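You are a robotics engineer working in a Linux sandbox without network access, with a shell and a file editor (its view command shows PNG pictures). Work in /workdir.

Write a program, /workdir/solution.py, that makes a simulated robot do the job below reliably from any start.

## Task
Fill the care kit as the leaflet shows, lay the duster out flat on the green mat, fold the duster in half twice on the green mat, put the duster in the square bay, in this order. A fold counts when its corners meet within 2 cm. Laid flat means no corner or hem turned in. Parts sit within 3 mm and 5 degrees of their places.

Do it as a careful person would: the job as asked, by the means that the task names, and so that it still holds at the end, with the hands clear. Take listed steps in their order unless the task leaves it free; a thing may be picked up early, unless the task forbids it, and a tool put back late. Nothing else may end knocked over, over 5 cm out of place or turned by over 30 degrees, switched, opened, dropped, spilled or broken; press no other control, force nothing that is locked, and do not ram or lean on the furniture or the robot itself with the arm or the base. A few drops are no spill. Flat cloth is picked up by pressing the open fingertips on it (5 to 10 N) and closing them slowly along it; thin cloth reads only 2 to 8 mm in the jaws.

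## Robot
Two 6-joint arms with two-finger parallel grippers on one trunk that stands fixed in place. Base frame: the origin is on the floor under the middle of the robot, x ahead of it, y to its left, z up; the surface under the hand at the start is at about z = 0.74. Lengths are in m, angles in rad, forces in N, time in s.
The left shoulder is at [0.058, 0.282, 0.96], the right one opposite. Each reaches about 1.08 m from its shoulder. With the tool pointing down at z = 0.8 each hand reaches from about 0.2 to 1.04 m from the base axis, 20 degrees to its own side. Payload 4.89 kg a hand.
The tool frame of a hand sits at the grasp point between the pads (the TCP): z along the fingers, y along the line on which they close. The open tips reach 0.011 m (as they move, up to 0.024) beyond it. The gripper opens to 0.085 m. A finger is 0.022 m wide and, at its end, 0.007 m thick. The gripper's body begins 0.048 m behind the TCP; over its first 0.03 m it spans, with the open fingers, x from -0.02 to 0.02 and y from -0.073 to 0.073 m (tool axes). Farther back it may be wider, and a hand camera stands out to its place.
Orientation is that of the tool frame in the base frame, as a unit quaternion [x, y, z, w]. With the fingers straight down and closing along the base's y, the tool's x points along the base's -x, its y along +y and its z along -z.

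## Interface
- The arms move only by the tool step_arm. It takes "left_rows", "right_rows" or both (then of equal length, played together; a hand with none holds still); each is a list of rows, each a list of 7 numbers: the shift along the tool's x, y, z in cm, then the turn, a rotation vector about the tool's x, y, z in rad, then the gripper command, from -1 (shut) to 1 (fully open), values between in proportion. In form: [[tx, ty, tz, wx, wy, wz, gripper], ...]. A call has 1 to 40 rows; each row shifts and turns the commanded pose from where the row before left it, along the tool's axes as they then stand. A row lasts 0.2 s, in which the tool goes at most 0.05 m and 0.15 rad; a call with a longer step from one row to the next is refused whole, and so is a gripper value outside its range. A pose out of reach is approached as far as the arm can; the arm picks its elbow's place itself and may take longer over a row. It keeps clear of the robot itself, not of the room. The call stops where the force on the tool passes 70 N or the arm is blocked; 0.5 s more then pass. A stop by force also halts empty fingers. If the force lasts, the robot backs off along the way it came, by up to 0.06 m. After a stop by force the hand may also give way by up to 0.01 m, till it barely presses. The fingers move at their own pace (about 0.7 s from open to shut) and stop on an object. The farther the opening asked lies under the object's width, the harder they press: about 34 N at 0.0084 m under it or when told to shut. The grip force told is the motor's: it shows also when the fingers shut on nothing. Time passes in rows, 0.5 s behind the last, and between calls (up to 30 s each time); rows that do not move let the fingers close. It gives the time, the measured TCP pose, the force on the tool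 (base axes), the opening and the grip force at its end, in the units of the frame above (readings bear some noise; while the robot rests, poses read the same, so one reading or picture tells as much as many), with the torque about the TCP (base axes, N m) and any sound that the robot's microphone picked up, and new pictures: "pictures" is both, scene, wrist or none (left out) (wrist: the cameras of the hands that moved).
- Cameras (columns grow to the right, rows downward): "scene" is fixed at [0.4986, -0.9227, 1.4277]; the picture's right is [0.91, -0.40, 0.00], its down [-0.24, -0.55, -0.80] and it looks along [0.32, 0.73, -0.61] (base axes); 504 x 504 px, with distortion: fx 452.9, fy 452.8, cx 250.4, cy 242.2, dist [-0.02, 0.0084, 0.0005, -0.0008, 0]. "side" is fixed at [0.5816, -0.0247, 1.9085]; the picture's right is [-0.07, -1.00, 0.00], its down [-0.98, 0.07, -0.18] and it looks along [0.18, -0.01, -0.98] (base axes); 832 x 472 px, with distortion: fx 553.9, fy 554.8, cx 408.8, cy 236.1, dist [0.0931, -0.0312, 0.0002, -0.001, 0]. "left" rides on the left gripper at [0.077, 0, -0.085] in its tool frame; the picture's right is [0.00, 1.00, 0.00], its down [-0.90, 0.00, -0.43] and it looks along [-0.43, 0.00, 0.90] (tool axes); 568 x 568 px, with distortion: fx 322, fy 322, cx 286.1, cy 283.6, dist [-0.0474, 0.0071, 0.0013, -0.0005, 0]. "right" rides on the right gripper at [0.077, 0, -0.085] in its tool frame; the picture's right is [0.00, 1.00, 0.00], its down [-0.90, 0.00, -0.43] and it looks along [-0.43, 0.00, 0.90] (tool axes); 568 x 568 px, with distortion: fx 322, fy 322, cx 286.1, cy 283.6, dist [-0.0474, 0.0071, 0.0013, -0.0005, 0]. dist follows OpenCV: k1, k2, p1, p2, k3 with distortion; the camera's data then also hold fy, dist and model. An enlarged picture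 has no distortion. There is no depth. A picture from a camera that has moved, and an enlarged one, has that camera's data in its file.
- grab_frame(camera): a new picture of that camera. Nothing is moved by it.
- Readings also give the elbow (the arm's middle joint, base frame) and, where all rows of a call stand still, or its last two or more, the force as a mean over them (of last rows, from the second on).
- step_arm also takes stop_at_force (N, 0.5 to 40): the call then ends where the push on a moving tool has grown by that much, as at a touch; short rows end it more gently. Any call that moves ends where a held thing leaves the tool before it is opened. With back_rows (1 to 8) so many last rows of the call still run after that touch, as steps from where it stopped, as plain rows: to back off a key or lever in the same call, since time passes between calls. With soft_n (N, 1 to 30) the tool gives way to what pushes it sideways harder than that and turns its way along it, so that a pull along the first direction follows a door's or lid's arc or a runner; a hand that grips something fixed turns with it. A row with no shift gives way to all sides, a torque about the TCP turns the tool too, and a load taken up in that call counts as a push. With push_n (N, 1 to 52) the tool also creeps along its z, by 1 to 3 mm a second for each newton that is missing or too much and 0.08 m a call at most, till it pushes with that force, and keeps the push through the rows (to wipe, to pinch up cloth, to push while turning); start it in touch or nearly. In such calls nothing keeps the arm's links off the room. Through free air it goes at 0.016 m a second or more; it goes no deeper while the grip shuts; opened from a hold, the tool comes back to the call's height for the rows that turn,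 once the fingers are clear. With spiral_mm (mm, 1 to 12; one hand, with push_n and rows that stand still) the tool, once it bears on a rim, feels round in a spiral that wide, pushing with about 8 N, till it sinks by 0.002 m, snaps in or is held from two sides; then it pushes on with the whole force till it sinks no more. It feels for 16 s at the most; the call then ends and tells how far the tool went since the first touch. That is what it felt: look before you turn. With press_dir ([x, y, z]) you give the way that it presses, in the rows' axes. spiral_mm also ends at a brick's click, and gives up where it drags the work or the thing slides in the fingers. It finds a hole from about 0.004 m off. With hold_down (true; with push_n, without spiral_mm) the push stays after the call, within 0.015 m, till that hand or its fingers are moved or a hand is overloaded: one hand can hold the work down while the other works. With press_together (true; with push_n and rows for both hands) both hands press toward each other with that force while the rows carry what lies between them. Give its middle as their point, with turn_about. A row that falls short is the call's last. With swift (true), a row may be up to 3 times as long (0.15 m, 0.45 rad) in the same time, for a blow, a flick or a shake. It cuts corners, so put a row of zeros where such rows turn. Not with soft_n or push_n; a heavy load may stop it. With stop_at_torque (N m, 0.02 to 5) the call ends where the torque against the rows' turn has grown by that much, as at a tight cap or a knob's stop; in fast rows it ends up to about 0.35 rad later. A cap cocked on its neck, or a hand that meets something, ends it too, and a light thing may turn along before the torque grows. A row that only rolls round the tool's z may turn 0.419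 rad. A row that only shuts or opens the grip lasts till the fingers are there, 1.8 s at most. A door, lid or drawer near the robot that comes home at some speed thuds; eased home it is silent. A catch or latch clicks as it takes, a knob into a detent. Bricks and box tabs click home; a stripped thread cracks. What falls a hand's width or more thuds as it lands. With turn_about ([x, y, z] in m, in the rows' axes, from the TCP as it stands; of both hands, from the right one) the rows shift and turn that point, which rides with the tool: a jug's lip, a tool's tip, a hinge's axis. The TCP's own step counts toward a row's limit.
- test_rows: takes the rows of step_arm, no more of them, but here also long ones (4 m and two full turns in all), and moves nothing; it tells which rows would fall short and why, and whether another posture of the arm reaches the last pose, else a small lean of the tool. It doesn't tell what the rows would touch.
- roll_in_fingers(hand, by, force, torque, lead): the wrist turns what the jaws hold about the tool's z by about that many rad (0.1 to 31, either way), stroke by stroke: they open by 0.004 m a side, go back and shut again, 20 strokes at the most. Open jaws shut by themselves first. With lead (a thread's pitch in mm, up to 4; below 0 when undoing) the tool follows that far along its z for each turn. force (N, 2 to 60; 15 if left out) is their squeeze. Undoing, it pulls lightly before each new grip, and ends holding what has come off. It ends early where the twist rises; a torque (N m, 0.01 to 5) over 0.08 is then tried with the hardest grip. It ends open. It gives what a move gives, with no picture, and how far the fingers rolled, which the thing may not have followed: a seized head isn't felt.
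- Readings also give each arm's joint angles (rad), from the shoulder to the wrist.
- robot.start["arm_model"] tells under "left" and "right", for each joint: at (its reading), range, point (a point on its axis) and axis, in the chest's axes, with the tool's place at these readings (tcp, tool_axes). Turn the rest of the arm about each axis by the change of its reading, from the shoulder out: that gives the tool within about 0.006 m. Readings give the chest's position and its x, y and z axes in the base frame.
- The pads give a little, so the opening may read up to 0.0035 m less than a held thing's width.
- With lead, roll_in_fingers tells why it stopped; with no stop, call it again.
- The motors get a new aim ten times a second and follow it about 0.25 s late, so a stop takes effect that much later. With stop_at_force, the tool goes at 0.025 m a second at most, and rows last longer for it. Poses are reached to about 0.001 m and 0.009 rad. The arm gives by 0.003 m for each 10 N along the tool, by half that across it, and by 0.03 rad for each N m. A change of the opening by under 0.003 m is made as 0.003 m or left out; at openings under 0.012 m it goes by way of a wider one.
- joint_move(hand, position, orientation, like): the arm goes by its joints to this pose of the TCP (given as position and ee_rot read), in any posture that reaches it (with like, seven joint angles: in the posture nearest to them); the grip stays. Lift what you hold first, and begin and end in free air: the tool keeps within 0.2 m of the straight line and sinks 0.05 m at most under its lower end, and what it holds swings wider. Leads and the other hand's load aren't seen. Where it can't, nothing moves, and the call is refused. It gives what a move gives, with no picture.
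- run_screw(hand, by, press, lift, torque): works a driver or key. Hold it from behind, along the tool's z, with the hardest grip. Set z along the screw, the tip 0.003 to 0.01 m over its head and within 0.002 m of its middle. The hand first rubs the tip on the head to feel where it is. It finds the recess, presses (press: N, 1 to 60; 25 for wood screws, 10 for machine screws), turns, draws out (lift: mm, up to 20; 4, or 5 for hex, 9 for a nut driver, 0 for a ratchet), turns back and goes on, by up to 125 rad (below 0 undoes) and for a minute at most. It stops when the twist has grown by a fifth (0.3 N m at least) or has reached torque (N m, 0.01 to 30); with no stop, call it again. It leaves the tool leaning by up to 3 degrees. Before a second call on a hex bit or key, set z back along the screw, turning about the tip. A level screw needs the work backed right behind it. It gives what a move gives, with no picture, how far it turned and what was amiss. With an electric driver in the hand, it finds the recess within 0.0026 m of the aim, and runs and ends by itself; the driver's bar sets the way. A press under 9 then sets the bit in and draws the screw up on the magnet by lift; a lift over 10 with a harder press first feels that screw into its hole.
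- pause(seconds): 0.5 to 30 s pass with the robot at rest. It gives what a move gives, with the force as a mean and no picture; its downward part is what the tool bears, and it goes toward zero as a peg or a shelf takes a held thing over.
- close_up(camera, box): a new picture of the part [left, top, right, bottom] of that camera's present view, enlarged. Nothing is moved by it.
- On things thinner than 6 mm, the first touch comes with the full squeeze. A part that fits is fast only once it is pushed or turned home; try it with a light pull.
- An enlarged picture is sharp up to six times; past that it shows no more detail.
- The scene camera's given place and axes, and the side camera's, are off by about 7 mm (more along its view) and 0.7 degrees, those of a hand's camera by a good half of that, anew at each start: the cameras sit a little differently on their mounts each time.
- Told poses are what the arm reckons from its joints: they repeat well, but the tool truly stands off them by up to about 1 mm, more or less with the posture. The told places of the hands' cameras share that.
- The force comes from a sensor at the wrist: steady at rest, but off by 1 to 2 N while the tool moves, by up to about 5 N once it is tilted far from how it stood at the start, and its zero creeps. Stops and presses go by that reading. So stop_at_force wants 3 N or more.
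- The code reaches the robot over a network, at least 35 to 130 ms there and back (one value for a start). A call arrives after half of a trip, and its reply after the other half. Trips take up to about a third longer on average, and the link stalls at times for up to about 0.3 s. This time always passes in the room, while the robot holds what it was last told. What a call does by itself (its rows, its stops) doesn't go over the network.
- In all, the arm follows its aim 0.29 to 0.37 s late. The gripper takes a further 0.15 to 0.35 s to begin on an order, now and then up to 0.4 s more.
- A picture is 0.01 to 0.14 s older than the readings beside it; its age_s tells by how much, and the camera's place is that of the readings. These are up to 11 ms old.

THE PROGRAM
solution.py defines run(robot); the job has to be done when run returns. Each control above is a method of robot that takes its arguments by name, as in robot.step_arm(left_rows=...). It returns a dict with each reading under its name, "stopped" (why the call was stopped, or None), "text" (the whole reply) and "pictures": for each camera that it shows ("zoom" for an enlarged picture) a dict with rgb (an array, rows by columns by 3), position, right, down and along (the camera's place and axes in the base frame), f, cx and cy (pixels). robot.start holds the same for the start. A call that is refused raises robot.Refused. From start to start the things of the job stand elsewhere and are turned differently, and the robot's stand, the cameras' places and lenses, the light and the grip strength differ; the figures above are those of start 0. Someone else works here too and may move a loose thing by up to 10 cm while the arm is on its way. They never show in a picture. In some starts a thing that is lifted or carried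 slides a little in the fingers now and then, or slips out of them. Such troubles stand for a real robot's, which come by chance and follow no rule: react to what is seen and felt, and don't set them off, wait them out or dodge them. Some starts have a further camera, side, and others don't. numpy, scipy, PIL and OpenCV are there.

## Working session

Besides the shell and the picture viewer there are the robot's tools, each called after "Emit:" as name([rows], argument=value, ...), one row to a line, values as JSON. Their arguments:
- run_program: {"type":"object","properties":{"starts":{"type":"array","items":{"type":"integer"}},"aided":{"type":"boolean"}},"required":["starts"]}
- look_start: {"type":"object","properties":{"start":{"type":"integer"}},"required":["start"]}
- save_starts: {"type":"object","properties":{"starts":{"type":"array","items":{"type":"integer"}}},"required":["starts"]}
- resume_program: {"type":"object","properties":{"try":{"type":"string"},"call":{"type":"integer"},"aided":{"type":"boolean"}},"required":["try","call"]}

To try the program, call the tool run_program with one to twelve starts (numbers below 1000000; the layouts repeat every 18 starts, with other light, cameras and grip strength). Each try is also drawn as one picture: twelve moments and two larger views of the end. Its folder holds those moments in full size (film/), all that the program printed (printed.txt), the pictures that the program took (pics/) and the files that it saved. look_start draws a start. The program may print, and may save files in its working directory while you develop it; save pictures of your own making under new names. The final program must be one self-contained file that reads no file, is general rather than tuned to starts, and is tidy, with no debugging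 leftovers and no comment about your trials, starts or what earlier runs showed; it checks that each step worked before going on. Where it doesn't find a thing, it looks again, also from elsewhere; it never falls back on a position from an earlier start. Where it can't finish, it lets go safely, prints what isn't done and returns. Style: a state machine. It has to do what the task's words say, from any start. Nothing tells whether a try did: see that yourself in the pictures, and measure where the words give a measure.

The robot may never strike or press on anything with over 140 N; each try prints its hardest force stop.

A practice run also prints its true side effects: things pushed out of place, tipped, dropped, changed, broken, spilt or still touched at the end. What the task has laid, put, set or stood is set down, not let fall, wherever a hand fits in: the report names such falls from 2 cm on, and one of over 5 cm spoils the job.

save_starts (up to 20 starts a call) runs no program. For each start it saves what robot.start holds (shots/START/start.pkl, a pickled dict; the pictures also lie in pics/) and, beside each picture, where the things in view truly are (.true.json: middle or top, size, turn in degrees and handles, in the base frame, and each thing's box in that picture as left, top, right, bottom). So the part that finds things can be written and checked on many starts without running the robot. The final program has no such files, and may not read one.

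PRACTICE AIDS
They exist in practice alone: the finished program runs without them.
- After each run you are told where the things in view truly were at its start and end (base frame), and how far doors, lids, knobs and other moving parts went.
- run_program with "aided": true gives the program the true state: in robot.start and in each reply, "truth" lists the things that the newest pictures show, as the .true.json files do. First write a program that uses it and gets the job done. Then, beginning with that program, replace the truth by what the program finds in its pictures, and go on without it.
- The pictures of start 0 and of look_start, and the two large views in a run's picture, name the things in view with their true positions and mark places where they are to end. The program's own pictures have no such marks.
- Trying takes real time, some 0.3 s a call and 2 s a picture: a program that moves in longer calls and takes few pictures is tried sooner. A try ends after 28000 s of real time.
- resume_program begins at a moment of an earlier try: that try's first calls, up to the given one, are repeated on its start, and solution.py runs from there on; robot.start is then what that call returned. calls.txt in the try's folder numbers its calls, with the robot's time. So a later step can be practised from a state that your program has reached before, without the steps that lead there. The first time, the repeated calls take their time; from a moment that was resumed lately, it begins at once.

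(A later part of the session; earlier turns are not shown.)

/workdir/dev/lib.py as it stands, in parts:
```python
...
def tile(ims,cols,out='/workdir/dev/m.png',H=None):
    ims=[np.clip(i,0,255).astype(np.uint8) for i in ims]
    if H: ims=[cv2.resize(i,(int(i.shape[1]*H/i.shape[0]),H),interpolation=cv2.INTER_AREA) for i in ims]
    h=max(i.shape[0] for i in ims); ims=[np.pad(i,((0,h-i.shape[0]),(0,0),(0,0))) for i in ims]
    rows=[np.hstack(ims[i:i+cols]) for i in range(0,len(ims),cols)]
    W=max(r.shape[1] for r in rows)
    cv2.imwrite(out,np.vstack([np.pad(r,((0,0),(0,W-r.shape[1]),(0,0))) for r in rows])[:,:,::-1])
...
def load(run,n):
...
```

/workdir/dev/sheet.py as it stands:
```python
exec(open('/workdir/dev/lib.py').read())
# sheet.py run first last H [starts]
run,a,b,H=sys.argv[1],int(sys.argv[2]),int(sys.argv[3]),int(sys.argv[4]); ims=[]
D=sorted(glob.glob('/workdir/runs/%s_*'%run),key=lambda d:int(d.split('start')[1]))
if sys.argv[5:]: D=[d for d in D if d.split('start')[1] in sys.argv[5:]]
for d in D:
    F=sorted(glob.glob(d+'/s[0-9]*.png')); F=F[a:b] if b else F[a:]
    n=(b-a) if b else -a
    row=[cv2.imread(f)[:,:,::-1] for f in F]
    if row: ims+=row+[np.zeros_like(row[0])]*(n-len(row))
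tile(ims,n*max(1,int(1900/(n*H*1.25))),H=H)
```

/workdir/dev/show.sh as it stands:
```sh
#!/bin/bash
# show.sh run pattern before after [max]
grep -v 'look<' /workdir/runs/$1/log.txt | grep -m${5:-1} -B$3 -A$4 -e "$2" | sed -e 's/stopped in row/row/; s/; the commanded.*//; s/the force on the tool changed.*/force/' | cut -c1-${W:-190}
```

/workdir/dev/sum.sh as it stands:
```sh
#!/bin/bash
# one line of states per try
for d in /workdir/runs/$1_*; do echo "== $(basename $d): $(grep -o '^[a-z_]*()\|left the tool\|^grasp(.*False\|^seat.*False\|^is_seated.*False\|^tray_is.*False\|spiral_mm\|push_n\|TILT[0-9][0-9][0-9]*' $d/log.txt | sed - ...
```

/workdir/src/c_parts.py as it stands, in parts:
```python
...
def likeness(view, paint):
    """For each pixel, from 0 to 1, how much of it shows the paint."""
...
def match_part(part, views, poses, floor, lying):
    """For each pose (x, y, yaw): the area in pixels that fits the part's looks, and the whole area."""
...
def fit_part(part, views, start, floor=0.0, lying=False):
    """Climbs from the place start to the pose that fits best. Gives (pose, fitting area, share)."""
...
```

Emit:
run_program(starts=[0,1,21,35,38,48,58,63], aided=true)

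```text
start 0: the program ran to its end; ended at 375 s after 207 calls; force stops 0; side effects: none; picture: runs/017_start0/film.png
truly, at the start (base frame, m): wax tin middle [0.717, 0.124, 0.753], turned -7.0 degrees; horsehair brush middle [0.655, 0.313, 0.756], turned 100.0 degrees; balm bottle middle [0.783, 0.352, 0.779], turned 119.0 degrees; edge slicker middle [0.623, 0.407, 0.771], turned -7.0 degrees; duster middle [0.932, 0.204, 0.762], its own corners [[0.94, 0.323, 0.745], [0.909, 0.206, 0.741], [1.024, 0.117, 0.741], [0.875, 0.274, 0.76]], 20% lying open; green mat top [0.79, -0.11, 0.74], turned -90.0 degrees; square bay top [0.738, -0.42, 0.745], turned -90.0 degrees; care kit tray middle [0.78, -0.42, 0.751], turned -90.0 degrees
truly, at the end (base frame, m): wax tin middle [0.884, -0.354, 0.758], turned -8.0 degrees; horsehair brush middle [0.884, -0.412, 0.761], turned 90.0 degrees; balm bottle middle [0.783, 0.352, 0.779], turned 119.0 degrees; edge slicker middle [0.884, -0.499, 0.776], turned -8.0 degrees; duster middle [0.932, 0.204, 0.762], its own corners [[0.94, 0.323, 0.745], [0.909, 0.206, 0.741], [1.024, 0.117, 0.741], [0.875, 0.274, 0.76]], 20% lying open; green mat top [0.79, -0.11, 0.74], turned -90.0 degrees; square bay top [0.738, -0.42, 0.745], turned -90.0 degrees; care kit tray middle [0.78, -0.42, 0.751], turned -90.0 degrees; door lever middle [0.389, 0.672, 1.021], turned to -0.0 degrees (shut 0.0, open 40.0)
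truly, parts that move: door lever turns from 0 (shut) to 40 (open) degrees: -0 at the start, -0 to -0 on the way, -0 at the end
Not done: the slicker cannot be brought into its pocket

start 1: the program ran to its end; ended at 587 s after 282 calls; force stops 0; side effects: none; picture: runs/017_start1/film.png
truly, at the start (base frame, m): wax tin middle [0.648, 0.208, 0.753], turned 125.0 degrees; horsehair brush middle [0.775, 0.412, 0.756], turned -111.0 degrees; balm bottle middle [0.661, 0.297, 0.779], turned -122.0 degrees; edge slicker middle [0.644, 0.377, 0.771], turned 76.0 degrees; duster middle [0.904, 0.266, 0.764], its own corners [[0.924, 0.386, 0.745], [0.893, 0.266, 0.741], [0.989, 0.158, 0.741], [0.868, 0.337, 0.78]], 20% lying open; green mat top [0.79, -0.01, 0.74], turned -90.0 degrees; square bay top [0.738, -0.32, 0.745], turned -90.0 degrees; care kit tray middle [0.78, -0.32, 0.751], turned -90.0 degrees; door lever middle [0.389, 0.772, 1.021], turned to -0.0 degrees (shut 0.0, open 40.0)
truly, at the end (base frame, m): wax tin middle [0.882, -0.254, 0.758], turned 126.0 degrees; horsehair brush middle [0.883, -0.311, 0.761], turned -90.0 degrees; balm bottle middle [0.882, -0.357, 0.784], turned -120.0 degrees; edge slicker middle [0.883, -0.399, 0.776], turned 77.0 degrees; duster middle [0.807, -0.055, 0.75], its own corners [[0.745, -0.213, 0.751], [0.926, -0.14, 0.741], [0.92, 0.019, 0.743], [0.653, 0.057, 0.741]], 66% lying open; green mat top [0.79, -0.01, 0.74], turned -90.0 degrees; square bay top [0.737, -0.321, 0.745], turned -90.0 degrees; care kit tray middle [0.779, -0.321, 0.751], turned -90.0 degrees; door lever middle [0.389, 0.772, 1.021], turned to -0.0 degrees (shut 0.0, open 40.0)
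truly, parts that move: door lever turns from 0 (shut) to 40 (open) degrees: -0 at the start, -0 to -0 on the way, -0 at the end

start 21: the program ran to its end; ended at 582 s after 273 calls; force stops 0; side effects: none; picture: runs/017_start21/film.png
truly, at the start (base frame, m): wax tin middle [0.725, 0.244, 0.753], turned -62.0 degrees; horsehair brush middle [0.645, 0.254, 0.756], turned 6.0 degrees; balm bottle middle [0.671, 0.442, 0.779], turned -17.0 degrees; edge slicker middle [0.757, 0.354, 0.771], turned 117.0 degrees; duster middle [0.907, 0.333, 0.762], its own corners [[0.869, 0.446, 0.741], [0.887, 0.329, 0.741], [0.985, 0.302, 0.742], [0.839, 0.326, 0.741]], 18% lying open; green mat top [0.79, 0.04, 0.74], turned -90.0 degrees; square bay top [0.738, -0.27, 0.745], turned -90.0 degrees; care kit tray middle [0.78, -0.27, 0.751], turned -90.0 degrees
truly, at the end (base frame, m): wax tin middle [0.882, -0.204, 0.758], turned -62.0 degrees; horsehair brush middle [0.882, -0.262, 0.761], turned 90.0 degrees; balm bottle middle [0.882, -0.308, 0.784], turned -17.0 degrees; edge slicker middle [0.882, -0.35, 0.776], turned 117.0 degrees; duster middle [0.682, 0.06, 0.746], its own corners [[0.604, -0.135, 0.761], [0.787, 0.024, 0.741], [0.755, 0.197, 0.741], [0.666, 0.074, 0.742]], 62% lying open; green mat top [0.79, 0.04, 0.74], turned -90.0 degrees; square bay top [0.737, -0.27, 0.745], turned -90.0 degrees; care kit tray middle [0.78, -0.27, 0.751], turned -90.0 degrees; door lever middle [0.389, 0.822, 1.021], turned to -0.0 degrees (shut 0.0, open 40.0)
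truly, parts that move: door lever turns from 0 (shut) to 40 (open) degrees: -0 at the start, -0 to -0 on the way, -0 at the end

start 35: the program ran to its end; ended at 400 s after 221 calls; force stops 0; side effects: none; picture: runs/017_start35/film.png
truly, at the start (base frame, m): wax tin middle [0.643, 0.333, 0.753], turned -113.0 degrees; horsehair brush middle [0.741, 0.527, 0.756], turned -109.0 degrees; balm bottle middle [0.827, 0.547, 0.779], turned -77.0 degrees; edge slicker middle [0.606, 0.447, 0.771], turned 14.0 degrees; duster middle [0.877, 0.313, 0.76], its own corners [[0.825, 0.404, 0.741], [0.87, 0.322, 0.741], [0.99, 0.241, 0.741], [0.8, 0.305, 0.741]], 24% lying open; green mat top [0.79, 0.09, 0.74], turned -90.0 degrees; square bay top [0.738, -0.22, 0.745], turned -90.0 degrees; care kit tray middle [0.78, -0.22, 0.751], turned -90.0 degrees
truly, at the end (base frame, m): wax tin middle [0.884, -0.153, 0.758], turned -117.0 degrees; horsehair brush middle [0.884, -0.211, 0.761], turned -90.0 degrees; balm bottle middle [0.827, 0.547, 0.779], turned -77.0 degrees; edge slicker middle [0.884, -0.299, 0.776], turned 12.0 degrees; duster middle [0.877, 0.313, 0.76], its own corners [[0.825, 0.404, 0.741], [0.87, 0.322, 0.741], [0.99, 0.241, 0.741], [0.8, 0.305, 0.741]], 24% lying open; green mat top [0.79, 0.09, 0.74], turned -90.0 degrees; square bay top [0.738, -0.22, 0.745], turned -90.0 degrees; care kit tray middle [0.78, -0.22, 0.751], turned -90.0 degrees; door lever middle [0.389, 0.872, 1.021], turned to -0.0 degrees (shut 0.0, open 40.0)
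truly, parts that move: door lever turns from 0 (shut) to 40 (open) degrees: -0 at the start, -0 to -0 on the way, -0 at the end
Not done: the slicker cannot be brought into its pocket

start 38: the program ran to its end; ended at 387 s after 209 calls; force stops 0; side effects: none; picture: runs/017_start38/film.png
truly, at the start (base frame, m): wax tin middle [0.65, 0.256, 0.753], turned -92.0 degrees; horsehair brush middle [0.724, 0.436, 0.756], turned 81.0 degrees; balm bottle middle [0.719, 0.243, 0.779], turned 159.0 degrees; edge slicker middle [0.715, 0.308, 0.771], turned 84.0 degrees; duster middle [0.882, 0.293, 0.758], its own corners [[0.834, 0.402, 0.741], [0.89, 0.309, 0.741], [0.984, 0.25, 0.741], [0.81, 0.273, 0.741]], 23% lying open; green mat top [0.79, -0.01, 0.74], turned -90.0 degrees; square bay top [0.738, -0.32, 0.745], turned -90.0 degrees; care kit tray middle [0.78, -0.32, 0.751], turned -90.0 degrees
truly, at the end (base frame, m): wax tin middle [0.884, -0.253, 0.758], turned -95.0 degrees; horsehair brush middle [0.884, -0.31, 0.761], turned 90.0 degrees; balm bottle middle [0.719, 0.243, 0.779], turned 159.0 degrees; edge slicker middle [0.884, -0.398, 0.776], turned 84.0 degrees; duster middle [0.882, 0.293, 0.758], its own corners [[0.834, 0.402, 0.741], [0.89, 0.309, 0.741], [0.984, 0.25, 0.741], [0.81, 0.273, 0.741]], 23% lying open; green mat top [0.79, -0.01, 0.74], turned -90.0 degrees; square bay top [0.738, -0.32, 0.745], turned -90.0 degrees; care kit tray middle [0.78, -0.32, 0.751], turned -90.0 degrees; door lever middle [0.389, 0.772, 1.021], turned to -0.0 degrees (shut 0.0, open 40.0)
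truly, parts that move: door lever turns from 0 (shut) to 40 (open) degrees: -0 at the start, -0 to -0 on the way, -0 at the end
Not done: the slicker cannot be brought into its pocket

start 48: the program ran to its end; ended at 617 s after 287 calls; force stops 0; side effects: none; picture: runs/017_start48/film.png
truly, at the start (base frame, m): wax tin middle [0.638, 0.283, 0.753], turned 171.0 degrees; horsehair brush middle [0.66, 0.391, 0.756], turned -31.0 degrees; balm bottle middle [0.79, 0.308, 0.779], turned -112.0 degrees; edge slicker middle [0.718, 0.26, 0.771], turned 170.0 degrees; duster middle [0.933, 0.228, 0.76], its own corners [[0.951, 0.367, 0.742], [0.92, 0.235, 0.741], [1.015, 0.11, 0.741], [0.846, 0.225, 0.742]], 28% lying open; green mat top [0.79, -0.06, 0.74], turned -90.0 degrees; square bay top [0.738, -0.37, 0.745], turned -90.0 degrees; door lever middle [0.389, 0.722, 1.021], turned to -0.0 degrees (shut 0.0, open 40.0); care kit tray middle [0.78, -0.37, 0.751], turned -90.0 degrees
truly, at the end (base frame, m): wax tin middle [0.884, -0.304, 0.758], turned 166.0 degrees; horsehair brush middle [0.883, -0.361, 0.761], turned -90.0 degrees; balm bottle middle [0.884, -0.407, 0.784], turned -112.0 degrees; edge slicker middle [0.883, -0.449, 0.776], turned 170.0 degrees; duster middle [0.738, 0.109, 0.748], its own corners [[0.789, -0.047, 0.746], [0.708, 0.031, 0.757], [0.78, 0.27, 0.753], [0.747, 0.047, 0.758]], 34% lying open; green mat top [0.79, -0.06, 0.74], turned -90.0 degrees; square bay top [0.738, -0.37, 0.745], turned -90.0 degrees; care kit tray middle [0.78, -0.37, 0.751], turned -90.0 degrees; door lever middle [0.389, 0.722, 1.021], turned to -0.0 degrees (shut 0.0, open 40.0)
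truly, parts that move: door lever turns from 0 (shut) to 40 (open) degrees: -0 at the start, -0 to -0 on the way, -0 at the end

start 58: the program ran to its end; ended at 609 s after 316 calls; force stops 0; side effects: none; picture: runs/017_start58/film.png
truly, at the start (base frame, m): wax tin middle [0.737, 0.375, 0.753], turned -107.0 degrees; horsehair brush middle [0.655, 0.277, 0.756], turned 103.0 degrees; balm bottle middle [0.735, 0.095, 0.779], turned -133.0 degrees; edge slicker middle [0.689, 0.195, 0.771], turned -44.0 degrees; duster middle [0.901, 0.139, 0.76], its own corners [[0.847, 0.231, 0.741], [0.878, 0.127, 0.741], [1.02, 0.078, 0.746], [0.834, 0.138, 0.741]], 20% lying open; green mat top [0.79, -0.11, 0.74], turned -90.0 degrees; square bay top [0.738, -0.42, 0.745], turned -90.0 degrees; care kit tray middle [0.78, -0.42, 0.751], turned -90.0 degrees; door lever middle [0.389, 0.672, 1.021], turned to -0.0 degrees (shut 0.0, open 40.0)
truly, at the end (base frame, m): wax tin middle [0.807, -0.215, 0.753], turned -114.0 degrees; horsehair brush middle [0.884, -0.41, 0.761], turned 90.0 degrees; balm bottle middle [0.735, 0.095, 0.779], turned -133.0 degrees; edge slicker middle [0.689, 0.195, 0.771], turned -44.0 degrees; duster middle [0.901, 0.139, 0.76], its own corners [[0.847, 0.231, 0.741], [0.878, 0.127, 0.741], [1.02, 0.078, 0.746], [0.834, 0.138, 0.741]], 20% lying open; green mat top [0.79, -0.11, 0.74], turned -90.0 degrees; square bay top [0.738, -0.42, 0.745], turned -90.0 degrees; care kit tray middle [0.78, -0.42, 0.751], turned -90.0 degrees; door lever middle [0.389, 0.672, 1.021], turned to -0.0 degrees (shut 0.0, open 40.0)
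truly, parts that move: door lever turns from 0 (shut) to 40 (open) degrees: -0 at the start, -0 to -0 on the way, -0 at the end
Not done: the tin cannot be brought into its pocket

start 63: the program ran to its end; ended at 587 s after 270 calls; force stops 0; side effects: none; picture: runs/017_start63/film.png
truly, at the start (base frame, m): wax tin middle [0.632, 0.248, 0.753], turned 54.0 degrees; horsehair brush middle [0.633, 0.386, 0.756], turned -170.0 degrees; balm bottle middle [0.713, 0.309, 0.779], turned 73.0 degrees; edge slicker middle [0.752, 0.253, 0.771], turned 0.0 degrees; duster middle [0.918, 0.38, 0.761], its own corners [[0.906, 0.497, 0.742], [0.922, 0.397, 0.741], [1.011, 0.267, 0.741], [0.853, 0.414, 0.748]], 20% lying open; green mat top [0.79, 0.04, 0.74], turned -90.0 degrees; square bay top [0.738, -0.27, 0.745], turned -90.0 degrees; care kit tray middle [0.78, -0.27, 0.751], turned -90.0 degrees; door lever middle [0.389, 0.822, 1.021], turned to -0.0 degrees (shut 0.0, open 40.0)
truly, at the end (base frame, m): wax tin middle [0.882, -0.212, 0.758], turned 54.0 degrees; horsehair brush middle [0.882, -0.269, 0.761], turned -90.0 degrees; balm bottle middle [0.882, -0.315, 0.784], turned 73.0 degrees; edge slicker middle [0.882, -0.357, 0.776], turned -1.0 degrees; duster middle [0.682, -0.027, 0.746], its own corners [[0.844, -0.154, 0.763], [0.674, -0.08, 0.747], [0.612, 0.171, 0.748], [0.587, -0.074, 0.741]], 44% lying open; green mat top [0.79, 0.04, 0.74], turned -90.0 degrees; square bay top [0.736, -0.276, 0.745], turned -91.0 degrees; care kit tray middle [0.779, -0.276, 0.751], turned -91.0 degrees
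truly, parts that move: door lever turns from 0 (shut) to 40 (open) degrees: -0 at the start, -0 to -0 on the way, -0 at the end
```

```bash
cd /workdir; dev/sum.sh 017
```

```text
== 017_start0: stage left the tool insert push_n insert check stage insert check stage insert is_seated-NO check grasp-NO stage grasp-NO stage grasp-NO stage grasp-NO stage grasp-NO stage grasp-NO stage grasp-NO stage grasp-NO stage grasp-NO stage grasp-NO stage 
== 017_start1: grasp-NO stage push_n insert check stage insert check stage push_n spiral_mm insert check stage insert check check_kit survey push_n lay_by_corner survey push_n lay_by_corner survey push_n pull_taut push_n lay_by_hem survey push_n pull_taut push_n lay_by_hem survey push_n pull_taut push_n lay_by_hem survey push_n lay_by_hem 
== 017_start21: stage push_n insert check stage insert check stage push_n insert check stage insert check check_kit survey push_n lay_by_corner survey push_n lay_by_corner survey push_n pull_taut lay_by_hem survey push_n lay_by_corner survey push_n pull_taut lay_by_hem survey push_n pull_taut lay_by_hem 
== 017_start35: left the tool stage left the tool stage push_n spiral_mm insert check stage push_n insert check stage push_n insert is_seated-NO check grasp-NO stage grasp-NO stage grasp-NO stage grasp-NO stage grasp-NO stage grasp-NO stage grasp-NO stage grasp-NO stage grasp-NO stage grasp-NO stage 
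== 017_start38: stage left the tool insert push_n insert check stage insert check stage insert is_seated-NO check grasp-NO stage grasp-NO stage grasp-NO stage grasp-NO stage grasp-NO stage grasp-NO stage grasp-NO stage grasp-NO stage grasp-NO stage grasp-NO stage 
== 017_start48: stage insert check stage grasp-NO insert push_n insert check stage insert check stage insert check check_kit survey push_n lay_by_corner survey push_n lay_by_corner survey push_n pull_taut push_n lay_by_hem survey push_n pull_taut push_n lay_by_hem survey push_n pull_taut lay_by_hem survey push_n lay_by_corner 
== 017_start58: left the tool stage tray_is_at-NO insert grasp-NO insert tray_is_at-NO insert push_n insert check stage tray_is_at-NO insert left the tool insert tray_is_at-NO insert tray_is_at-NO insert left the tool insert tray_is_at-NO insert tray_is_at-NO insert tray_is_at-NO insert tray_is_at-NO insert tray_is_at-NO insert tray_is_at-NO left the tool insert 
== 017_start63: stage push_n insert check stage insert check stage push_n insert check stage push_n insert check check_kit survey push_n lay_by_corner survey push_n pull_taut push_n lay_by_hem survey push_n lay_by_hem survey push_n pull_taut push_n lay_by_hem survey push_n pull_taut push_n lay_by_hem survey push_n pull_taut push_n lay_by_hem 
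```

```bash
cd /workdir && python dev/sheet.py 017 0 7 216; cp dev/m.png dev/m2.png; W=230 dev/show.sh 017_start0 'is_seated.*False' 4 14; W=230 dev/show.sh 017_start58 'tray_is_at.*False' 8 1 2
```

```text
   #143 t=268/356 check_part  r[0.8838, -0.4997, 0.8435] F[0.2, -0.6, 0.0] w0.0 
   #144 t=271/359 check_part {'stop_at_force': 5} r[0.8834, -0.4995, 0.8304] F[0.9, -0.3, 1.1] w0.0 STOP row 9 (right hand): force
   #146 pic right tin[0.884, -0.354, 0.758] brush[0.884, -0.412, 0.761] bottle[0.783, 0.352, 0.779] slicker[0.884, -0.499, 0.776] tray[0.78, -0.42, 0.751]
fit_tray(V,[0.7811, -0.4201, -0.0026],(bottle)) -> [0.7808, -0.4199, -0.0026]
is_seated(slicker,V) -> False
check_part() -> find_part
   #148 pic right tin[0.884, -0.354, 0.758] brush[0.884, -0.412, 0.761] bottle[0.783, 0.352, 0.779] slicker[0.884, -0.499, 0.776] tray[0.78, -0.42, 0.751]
   #150 pic right tin[0.884, -0.354, 0.758] brush[0.884, -0.412, 0.761] bottle[0.783, 0.352, 0.779] slicker[0.884, -0.499, 0.776] tray[0.78, -0.42, 0.751]
inspect(slicker,[0.8875, -0.5003, 0.0],V) -> ([0.8841, -0.5001, 0.0],0.005,False)
find_part() -> stage_part
   #151 t=283/377 grasp<stage_part  r[0.8845, -0.5008, 0.8393] F[0.0, -0.5, 0.1] w46.4 
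   #152 pic right tin[0.884, -0.354, 0.758] brush[0.884, -0.412, 0.761] bottle[0.783, 0.352, 0.779] slicker[0.884, -0.499, 0.776] tray[0.78, -0.42, 0.751]
grasp(right,[0.8841, -0.5001, 0.0],0.005,-1.571,0.024) -> False
stage_part() -> find_part
   #154 pic right tin[0.884, -0.354, 0.758] brush[0.884, -0.412, 0.761] bottle[0.783, 0.352, 0.779] slicker[0.884, -0.499, 0.776] tray[0.78, -0.42, 0.751]
   #156 pic right tin[0.884, -0.354, 0.758] brush[0.884, -0.412, 0.761] bottle[0.783, 0.352, 0.779] slicker[0.884, -0.499, 0.776] tray[0.78, -0.42, 0.751]
inspect(slicker,[0.8875, -0.5007, 0.0],V) -> ([0.8843, -0.5003, 0.0],0.005,False)
find_part() -> stage_part
   #157 t=293/392 grasp<stage_part  r[0.8841, -0.5002, 0.8402] F[0.3, -0.3, 0.6] w46.4 
   #41 t=74/99 let_go<insert_part  r[0.6721, -0.0109, 0.7942] F[0.1, 0.4, -0.2] w85.2 
   #42 t=78/102 grasp<insert_part  r[0.6716, -0.0105, 0.8038] F[0.3, -0.3, -0.3] w54.0 
   #43 t=79/103 grasp<insert_part {'stop_at_force': 4} r[0.6732, -0.0112, 0.7804] F[-0.7, 0.4, -0.4] w54.0 
   #44 t=81/105 grasp<insert_part  r[0.6732, -0.0112, 0.7806] F[-0.1, 0.3, -0.2] w32.0 
grasp(right,[0.6721, -0.0109, 0.7942],0,0.2375,0.032) -> True
   #45 t=87/113 carry<insert_part  r[0.8854, -0.4095, 0.8113] F[0.3, 0.4, -1.3] w32.0 
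carry(right,0,[0.884, -0.4101],R) -> True
   #46 pic right tin[0.737, 0.375, 0.753] brush[0.884, -0.409, 0.786] bottle[0.735, 0.095, 0.779] slicker[0.689, 0.195, 0.771] tray[0.78, -0.42, 0.751]
tray_is_at(V,[0.7808, -0.4188, 0.0007]) -> False
   #47 t=93/120 carry<bring_to_stage  r[0.6971, -0.1087, 0.7948] F[0.0, 0.6, 0.2] w32.0 
--
   #68 t=126/153 let_go<insert_part  r[0.7214, -0.1544, 0.7937] F[-0.2, -0.1, -1.0] w85.2 
   #69 t=129/155 grasp<insert_part  r[0.7218, -0.1538, 0.8045] F[0.3, -0.2, -1.0] w54.0 
   #70 t=131/157 grasp<insert_part {'stop_at_force': 4} r[0.7212, -0.1552, 0.7814] F[0.1, -0.3, -0.1] w54.0 
   #71 t=132/158 grasp<insert_part  r[0.7212, -0.1552, 0.7816] F[0.0, -0.2, 0.0] w32.0 
grasp(right,[0.7214, -0.1544, 0.7937],0,-0.01875,0.032) -> True
   #72 t=137/163 carry<insert_part  r[0.8846, -0.4093, 0.8129] F[-0.7, 0.4, -0.7] w32.0 
carry(right,0,[0.8837, -0.4103],R) -> True
   #73 pic right tin[0.737, 0.375, 0.753] brush[0.884, -0.409, 0.788] bottle[0.735, 0.095, 0.779] slicker[0.689, 0.195, 0.771] tray[0.78, -0.42, 0.751]
tray_is_at(V,[0.7805, -0.4189, 0.0]) -> False
   #74 t=143/171 carry<bring_to_stage  r[0.6974, -0.1075, 0.7967] F[0.6, -0.1, -0.4] w32.0 
```

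View /workdir/dev/m2.png

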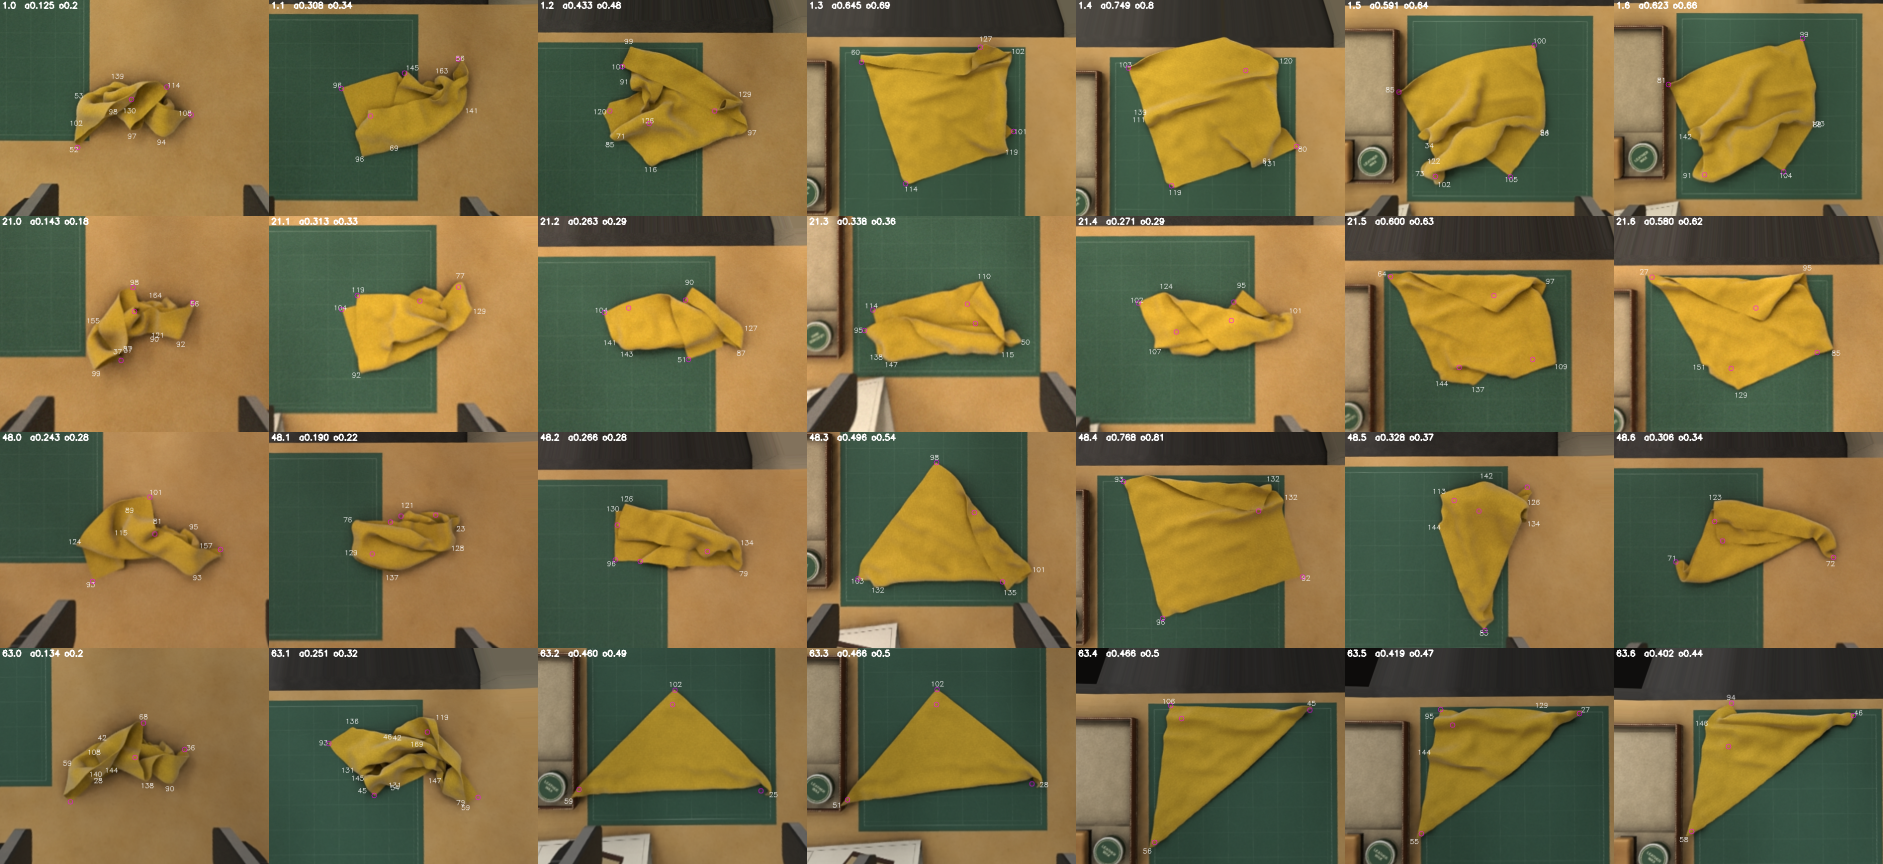

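```bash
cd /workdir && for s in 48 21; do sed -n '/^SHAPE 0/,/^SHAPE 2/p' runs/017_start$s/log.txt | grep -v 'look<\|pic\|rest<\|^carry.*True' | sed -e 's/stopped in row/row/; s/; the commanded.*//; s/the force on the tool changed.*/force/; s/<lay_by_corner//' | cut -c1-150 | head -32; done; grep -h STOP runs/017_*/log.txt | grep 'lay_by' | grep -v stop_at_force | cut -c1-220
```

```text
SHAPE 0  area 0.243 open 0.28 top 0.794 box [0.9376, 0.2018, 0.1622] [0.0963, 0.2168] corners [[0.951, 0.367, 0.742], [0.92, 0.235, 0.741], [1.015, 0.
best_pair(<<run_path>.Shape object at 0x7fae14741f) -> (16.84,(([0.9959, 0.3135],1.624,[-0.8561, -0.5169]),([0.9367, 0.0832],2.17,[0.0199, 0.9998])))
survey() -> lay_by_corner
   #191 t=368/489 pinch  l[0.9358, 0.2905, 0.8019] F[0.7, -0.4, -0.5] w50.4 
   #192 t=371/507 pinch {'stop_at_force': 4} l[0.9371, 0.2915, 0.7677] F[1.1, 0.1, 2.4] w50.4 STOP row 10 (left hand): force
   #193 t=373/516 pinch {'push_n': 8} l[0.9376, 0.2917, 0.7669] F[0.5, 0.6, 6.0] w50.8 
   #194 t=376/544 pinch {'push_n': 8} l[0.9385, 0.2921, 0.772] F[2.5, 2.0, 9.3] w7.6 
pinch({left:([0.9376, 0.2905],[0.5829, 0.8125],0.05)}) -> True
   #195 t=378/559 carry  l[0.9372, 0.2896, 0.8591] F[1.0, 0.0, -0.4] w4.8 
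   #197 t=384/595 carry  l[0.7504, 0.0419, 1.2053] F[0.7, -0.4, -0.6] w4.8 
   #198 t=387/619 shake {'swift': True} l[0.7506, 0.0424, 1.2061] F[0.5, 0.6, -0.2] w5.3 
   #199 t=391/648 carry  l[0.7511, 0.2499, 0.7947] F[0.9, 0.1, 0.3] w4.8 
   #200 t=392/653 let_go  l[0.7504, 0.2502, 0.7892] F[0.7, 0.0, 0.3] w4.8 
   #201 t=394/664 let_go {'stop_at_force': 3} l[0.7509, 0.2498, 0.7749] F[0.8, -0.5, 1.8] w4.8 STOP row 6 (left hand): force
   #202 t=396/674 let_go  l[0.7508, 0.2499, 0.7744] F[0.5, 0.1, -0.3] w50.0 
   #203 t=398/682 let_go  l[0.7513, 0.2497, 0.8448] F[0.6, 0.1, -0.5] w50.0 
lay_by_corner() -> survey
SHAPE 1  area 0.190 open 0.22 top 0.782 box [0.7768, 0.1726, 0.1552] [0.0922, 0.1866] corners [[0.725, 0.236, 0.741], [0.727, 0.166, 0.761], [0.803, 0
best_pair(<<run_path>.Shape object at 0x7fae14de33) -> (inf,None)
survey() -> lay_by_corner
   #206 t=405/694 pinch  l[0.7573, 0.0935, 0.8014] F[0.5, 0.1, -0.2] w50.0 
   #207 t=408/702 pinch {'stop_at_force': 4} l[0.7571, 0.0948, 0.7646] F[0.7, 0.0, 0.2] w50.0 
   #208 t=409/710 pinch {'push_n': 8} l[0.7574, 0.0945, 0.7622] F[0.1, -0.6, 9.8] w50.8 
   #209 t=417/745 pinch {'push_n': 8} l[0.7577, 0.0945, 0.7657] F[0.6, -0.5, 9.2] w4.4 
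pinch({left:([0.7561, 0.0939],[-0.8514, 0.5245],0.05)}) -> True
   #210 t=418/754 carry  l[0.7554, 0.094, 0.8595] F[0.9, 0.1, -0.3] w3.2 
   #212 t=425/791 carry  l[0.7513, 0.04, 1.2052] F[0.8, 0.0, -0.8] w3.2 
   #213 t=429/813 shake {'swift': True} l[0.7505, 0.0401, 1.2049] F[0.7, -0.1, -0.7] w3.2 
   #214 t=433/837 carry  l[0.7531, 0.2507, 0.7952] F[0.9, -0.1, -0.5] w3.2 
   #215 t=434/842 let_go  l[0.7533, 0.2504, 0.7892] F[1.2, -0.5, -0.1] w3.2 
   #216 t=436/849 let_go {'stop_at_force': 3} l[0.7532, 0.2504, 0.7685] F[1.3, -0.6, 0.8] w3.6 
   #217 t=438/857 let_go  l[0.7525, 0.2508, 0.7685] F[1.2, -0.1, -0.1] w50.0 
SHAPE 0  area 0.143 open 0.18 top 0.813 box [0.9135, 0.3069, 0.8556] [0.0734, 0.1333] corners [[0.869, 0.446, 0.741], [0.887, 0.329, 0.741], [0.985, 0
best_pair(<<run_path>.Shape object at 0x7fd093f41f) -> (inf,None)
survey() -> lay_by_corner
   #179 t=344/456 pinch  l[0.8971, 0.4205, 0.8014] F[0.1, 0.2, -0.1] w50.4 
   #180 t=347/466 pinch {'stop_at_force': 4} l[0.8967, 0.4197, 0.7674] F[-0.7, -0.3, 3.6] w50.4 
   #181 t=348/470 pinch {'push_n': 8} l[0.8967, 0.4196, 0.7657] F[-0.6, 0.0, 5.8] w50.9 
   #182 t=351/482 pinch {'push_n': 8} l[0.8968, 0.4186, 0.771] F[-0.7, -1.3, 7.5] w8.8 
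pinch({left:([0.8966, 0.4202],[0.7942, 0.6076],0.05)}) -> True
   #183 t=353/495 carry  l[0.8966, 0.4209, 0.8599] F[-0.6, 0.0, 0.3] w4.0 
   #185 t=359/534 carry  l[0.7505, 0.0522, 1.2059] F[-0.4, 0.0, -0.3] w4.0 
   #186 t=363/561 shake {'swift': True} l[0.7506, 0.0523, 1.2075] F[-0.4, 0.7, -0.3] w4.0 
   #187 t=367/589 carry  l[0.7515, 0.2604, 0.7939] F[-0.1, 0.2, 0.5] w4.0 
   #188 t=368/595 let_go  l[0.7516, 0.2599, 0.7895] F[-0.9, -0.4, 0.8] w4.0 
   #189 t=370/607 let_go {'stop_at_force': 3} l[0.7523, 0.2602, 0.7781] F[0.1, 0.5, 2.0] w4.0 STOP row 6 (left hand): force
   #190 t=372/616 let_go  l[0.7521, 0.2602, 0.7777] F[-0.2, 0.9, -0.1] w50.4 
   #191 t=373/623 let_go  l[0.7519, 0.26, 0.8481] F[-0.9, 0.6, 0.1] w50.4 
lay_by_corner() -> survey
SHAPE 1  area 0.313 open 0.33 top 0.789 box [0.8009, 0.1768, 0.2516] [0.1248, 0.2408] corners [[0.724, 0.273, 0.741], [0.752, 0.195, 0.741], [0.769, 0
best_pair(<<run_path>.Shape object at 0x7fd0945e34) -> (5.161,(([0.7165, 0.2743],1.348,[0.9786, -0.206]),([0.7722, 0.0441],1.821,[0.4409, 0.8976])))
survey() -> lay_by_corner
   #194 t=379/633 pinch  l[0.8707, 0.0892, 0.8027] F[-0.7, 0.2, 0.4] w50.4 
   #195 t=381/641 pinch {'stop_at_force': 4} l[0.869, 0.0908, 0.7646] F[-0.8, 0.4, 0.5] w50.4 
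   #196 t=383/647 pinch {'push_n': 8} l[0.8695, 0.0906, 0.7625] F[-2.5, 0.5, 9.1] w50.9 
   #197 t=391/687 pinch {'push_n': 8} l[0.8698, 0.0904, 0.7661] F[-2.5, 0.2, 8.7] w4.0 
pinch({left:([0.8695, 0.091],[-0.5693, -0.8221],0.05)}) -> True
   #198 t=392/693 carry  l[0.8691, 0.0919, 0.8603] F[-0.9, 0.8, -1.3] w4.0 
   #200 t=396/712 carry  l[0.7504, 0.0507, 1.2063] F[-0.8, 1.0, 0.4] w4.0 
   #201 t=400/733 shake {'swift': True} l[0.7506, 0.0507, 1.2053] F[0.0, 1.1, -0.6] w4.0 
   #202 t=404/754 carry  l[0.7536, 0.2581, 0.794] F[-0.1, 0.2, -0.2] w4.0 
   #203 t=405/757 let_go  l[0.7536, 0.2579, 0.7897] F[-1.1, 0.2, 0.4] w4.0 
   #204 t=407/769 let_go {'stop_at_force': 3} l[0.7543, 0.2585, 0.7761] F[-0.3, 0.3, -0.4] w4.0 STOP row 6 (left hand): force
   #205 t=409/775 let_go  l[0.7531, 0.2588, 0.7763] F[-0.9, 0.3, -0.3] w50.4 
```

```bash
cd /workdir && f(){ sed -n "/^SHAPE $2/,/^SHAPE $3/p" runs/017_start$1/log.txt | grep -v 'look<\|pic\|rest<\|^carry.*True\|^SHAPE\|survey\|let_go' | sed -e 's/stopped in row/row/; s/; the commanded.*//; s/the force on the tool changed.*/force/; s/<lay_by_hem//; s/t=[0-9/]* //; s/<<run[^)]*)//' | cut -c1-210; echo; }; f 48 4 5; f 1 3 6; f 63 2 3
```

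```text
best_pair( -> (1.351,(([0.801, 0.1589],1.611,[-0.4746, -0.8802]),([0.8821, -0.1149],1.683,[-0.9199, 0.3921])))
   #256 pinch  l[0.79, 0.1431, 0.7845] F[1.2, -0.3, 0.2] w30.4 r[0.8655, -0.1075, 0.7855] F[-0.2, 0.4, 1.2] w29.6 
   #257 pinch {'stop_at_force': 4} l[0.7896, 0.143, 0.7673] F[1.0, -0.2, 0.0] w30.4 r[0.8649, -0.1069, 0.7668] F[0.1, 0.9, 0.5] w29.6 
   #258 pinch {'push_n': 8} l[0.7899, 0.1431, 0.7646] F[-1.4, 0.7, 10.8] w30.9 r[0.865, -0.1069, 0.7651] F[0.4, -0.7, 8.9] w30.0 
   #259 pinch {'push_n': 8} l[0.7901, 0.1425, 0.7655] F[1.7, -0.6, 7.0] w1.3 r[0.865, -0.1069, 0.7658] F[-1.2, 1.8, 8.7] w4.4 
pinch({left:([0.79, 0.1431],[-0.9587, -0.2843],0.03),right:([0.8643, -0.1076],[-0.9587, -0.2843],0.03)}) -> True
   #260 carry  l[0.7898, 0.1433, 0.8401] F[1.0, -0.4, -0.3] w1.3 r[0.8636, -0.1077, 0.8395] F[-0.7, 0.4, 0.3] w2.7 
   #261 carry  l[0.6635, 0.0772, 1.0795] F[1.1, -0.4, -0.7] w1.3 r[0.663, -0.1659, 1.08] F[-0.7, 0.7, -0.2] w2.7 
   #262 pull_taut {'stop_at_force': 3} l[0.6638, 0.0908, 1.0796] F[1.4, -0.2, -0.1] w1.3 r[0.6632, -0.1794, 1.0807] F[-0.2, 0.1, 0.8] w0.0 STOP row 6 (left hand): force
pull_taut() -> 0.1322
   #263 carry  l[0.8927, 0.0863, 0.781] F[0.9, -0.3, 0.4] w1.3 r[0.8919, -0.1777, 0.7792] F[-0.4, 0.1, 0.4] w0.0 
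carry({left:(([0.6024, 0.0867],0.305),([0.6124, 0.0867],0.275),([0.8524, 0.0867],0.05),([0.8924, 0.0867],0.015)),right:(([0.6024, -0.1777],0.305),([0.6124, -0.1777],0.275),([0.8524, -0.1777],0.05),([0.8924, -0.

best_pair( -> (3.45,(([0.617, 0.1466],1.781,[0.4659, -0.8849]),([0.6209, -0.151],1.065,[0.5716, 0.8206])))
   #236 pinch  l[0.641, 0.1338, 0.7845] F[-0.1, -0.9, -0.6] w36.4 r[0.6331, -0.1315, 0.7833] F[0.0, -0.4, 0.4] w45.2 
   #237 pinch {'stop_at_force': 4} l[0.6403, 0.1349, 0.7677] F[0.0, -0.5, 0.3] w36.4 r[0.6334, -0.1326, 0.7653] F[-0.3, 0.5, 0.7] w45.2 
   #238 pinch {'push_n': 8} l[0.6404, 0.1345, 0.7653] F[-1.7, 0.0, 9.8] w36.8 r[0.6334, -0.1328, 0.7622] F[-1.5, -1.2, 8.7] w46.0 
   #239 pinch {'push_n': 8} l[0.6404, 0.1349, 0.7665] F[-2.0, 0.1, 8.4] w4.0 r[0.6345, -0.1328, 0.765] F[0.5, 0.6, 7.8] w3.2 
pinch({left:([0.6411, 0.1349],[0.9999, 0.0131],0.036),right:([0.6335, -0.1329],[-0.8206, 0.5716],0.045)}) -> True
   #240 carry  l[0.6408, 0.1349, 0.8409] F[-0.2, -1.2, -0.6] w2.3 r[0.6325, -0.1329, 0.84] F[-0.3, 0.2, -0.2] w3.2 
   #241 carry  l[0.8583, 0.1187, 1.081] F[0.4, -0.5, 0.1] w2.3 r[0.8608, -0.135, 1.0795] F[0.1, 0.5, -0.8] w3.2 
   #242 pull_taut {'stop_at_force': 3} l[0.8586, 0.1371, 1.0806] F[-0.6, -2.3, -0.1] w2.3 r[0.8602, -0.1535, 1.0799] F[-1.0, 2.7, -0.2] w3.2 STOP row 7 (left hand): force
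pull_taut() -> 0.1412
   #243 carry  l[0.6326, 0.1342, 0.7794] F[-0.2, -1.4, 0.3] w2.3 r[0.6322, -0.1498, 0.7794] F[0.1, 0.8, 0.6] w3.2 
best_pair( -> (4.207,(([0.7815, 0.1789],1.405,[-0.3039, -0.9527]),([0.8595, -0.0652],2.08,[-0.9778, 0.2097])))
   #255 pinch  l[0.7629, 0.1612, 0.7846] F[-0.5, -0.7, -0.1] w36.4 r[0.838, -0.0593, 0.7848] F[-0.2, -0.2, 1.0] w45.2 
   #256 pinch {'stop_at_force': 4} l[0.7625, 0.1596, 0.7666] F[0.0, -0.5, 0.1] w36.4 r[0.8381, -0.0611, 0.7655] F[0.2, 0.1, 0.6] w45.2 
   #257 pinch {'push_n': 8} l[0.7629, 0.1594, 0.7639] F[-1.7, 0.5, 8.5] w36.8 r[0.8382, -0.0607, 0.7631] F[-1.4, -0.5, 8.7] w45.6 
   #258 pinch {'push_n': 8} l[0.7628, 0.1593, 0.7653] F[1.1, -1.6, 6.9] w4.4 r[0.8382, -0.0607, 0.7655] F[0.7, 0.7, 9.3] w2.9 
pinch({left:([0.7623, 0.1601],[-0.9525, -0.3044],0.036),right:([0.838, -0.0606],[-0.2097, -0.9778],0.045)}) -> True
   #259 carry  l[0.7624, 0.1597, 0.8399] F[-0.5, -1.0, -0.8] w2.9 r[0.8384, -0.0607, 0.8395] F[-0.3, -0.3, 0.0] w2.9 
   #260 carry  l[0.6624, 0.1017, 1.0782] F[-0.6, -0.4, 0.5] w2.9 r[0.6621, -0.1163, 1.08] F[-0.1, -0.4, 0.0] w2.9 
   #261 pull_taut {'stop_at_force': 3} l[0.6628, 0.1136, 1.0782] F[-0.1, -0.6, -0.5] w2.9 r[0.6616, -0.1284, 1.0799] F[-0.6, 0.1, 0.2] w2.9 STOP row 5 (right hand): force
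pull_taut() -> 0.1179
   #262 carry  l[0.8911, 0.1105, 0.7808] F[-0.8, -0.4, 0.0] w2.0 r[0.8922, -0.125, 0.7796] F[-0.4, -0.6, 0.4] w2.9 
best_pair( -> (2.15,(([0.6637, 0.058],1.746,[0.7973, -0.6036]),([0.7538, -0.216],1.498,[0.2577, 0.9662])))
   #271 pinch  l[0.6907, 0.0536, 0.7846] F[-0.7, -0.7, 0.0] w36.0 r[0.7718, -0.1984, 0.7847] F[-1.3, 0.7, 4.1] w36.0 
   #272 pinch {'stop_at_force': 4} l[0.6906, 0.054, 0.7835] F[-0.3, -0.9, -1.0] w36.0 r[0.7719, -0.1981, 0.7846] F[-0.6, 0.4, 1.2] w36.0 STOP row 2 (right hand): force
   #273 pinch {'push_n': 8} l[0.6905, 0.0532, 0.7724] F[-0.9, -0.6, 0.1] w36.0 r[0.7721, -0.198, 0.7845] F[-1.7, 0.2, 8.4] w36.4 
   #274 pinch {'push_n': 8} l[0.6915, 0.0536, 0.7653] F[-0.2, -0.6, 7.9] w4.4 r[0.7722, -0.1981, 0.7651] F[0.0, 0.5, 7.9] w0.0 
pinch({left:([0.6902, 0.0541],[0.9499, 0.3125],0.036),right:([0.7729, -0.1971],[0.9499, 0.3125],0.036)}) -> False

best_pair( -> (2.446,(([0.711, 0.0252],1.789,[0.999, 0.0441]),([0.9218, -0.1751],1.044,[-0.6557, 0.7551])))
   #211 pinch  l[0.7406, 0.0329, 0.7825] F[0.2, -0.9, 2.3] w44.9 r[0.9088, -0.1591, 0.7919] F[-3.4, -0.4, 16.3] w46.3 
   #212 pinch {'stop_at_force': 4} l[0.7409, 0.0329, 0.7823] F[-0.1, -1.3, 1.7] w44.9 r[0.9089, -0.1588, 0.7923] F[-1.6, 0.3, 8.4] w45.6 STOP row 1 (right hand): force
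   #213 pinch {'push_n': 8} l[0.7407, 0.0331, 0.7779] F[-1.3, -1.1, 1.8] w44.9 r[0.9087, -0.159, 0.7924] F[-2.1, 0.8, 7.7] w46.1 
   #214 pinch {'push_n': 8} l[0.741, 0.0326, 0.7664] F[-0.7, -0.2, 6.9] w0.0 r[0.909, -0.1592, 0.7861] F[-1.9, -1.0, 7.3] w1.7 
pinch({left:([0.7408, 0.0333],[0.6886, 0.7251],0.045),right:([0.9074, -0.1585],[-0.7551, -0.6557],0.045)}) -> False
```

```bash
cd /workdir && cat > dev/v7.py <<'E'
exec(open('/workdir/dev/lib.py').read())
ims=[]
for run,n in (('017_start0',146),('017_start0',152),('017_start58',46)):
    v=load(run,n); im=v.rgb.copy(); ims.append(im)
    m=np.dstack([likeness(v,'rosewood')*255,likeness(v,'felt')*255,0*v.rgb[...,0]]); ims.append(m)
    if n==146:
        for xy in ((0.884,-0.499),): print(fit_part(PARTS[2],[v],np.array(xy),TRAY_FLOOR), match_part(PARTS[2],[v],np.array([[*xy,0]]),TRAY_FLOOR,False))
tile(ims[::2]+ims[1::2],3,H=480)
E
python dev/v7.py
```

```text
(array([ 0.8846, -0.5014,  0.    ]), np.float64(1520.7676822918263), np.float64(0.705375003077262)) (array([1426.965]), array([2155.3258]))
```

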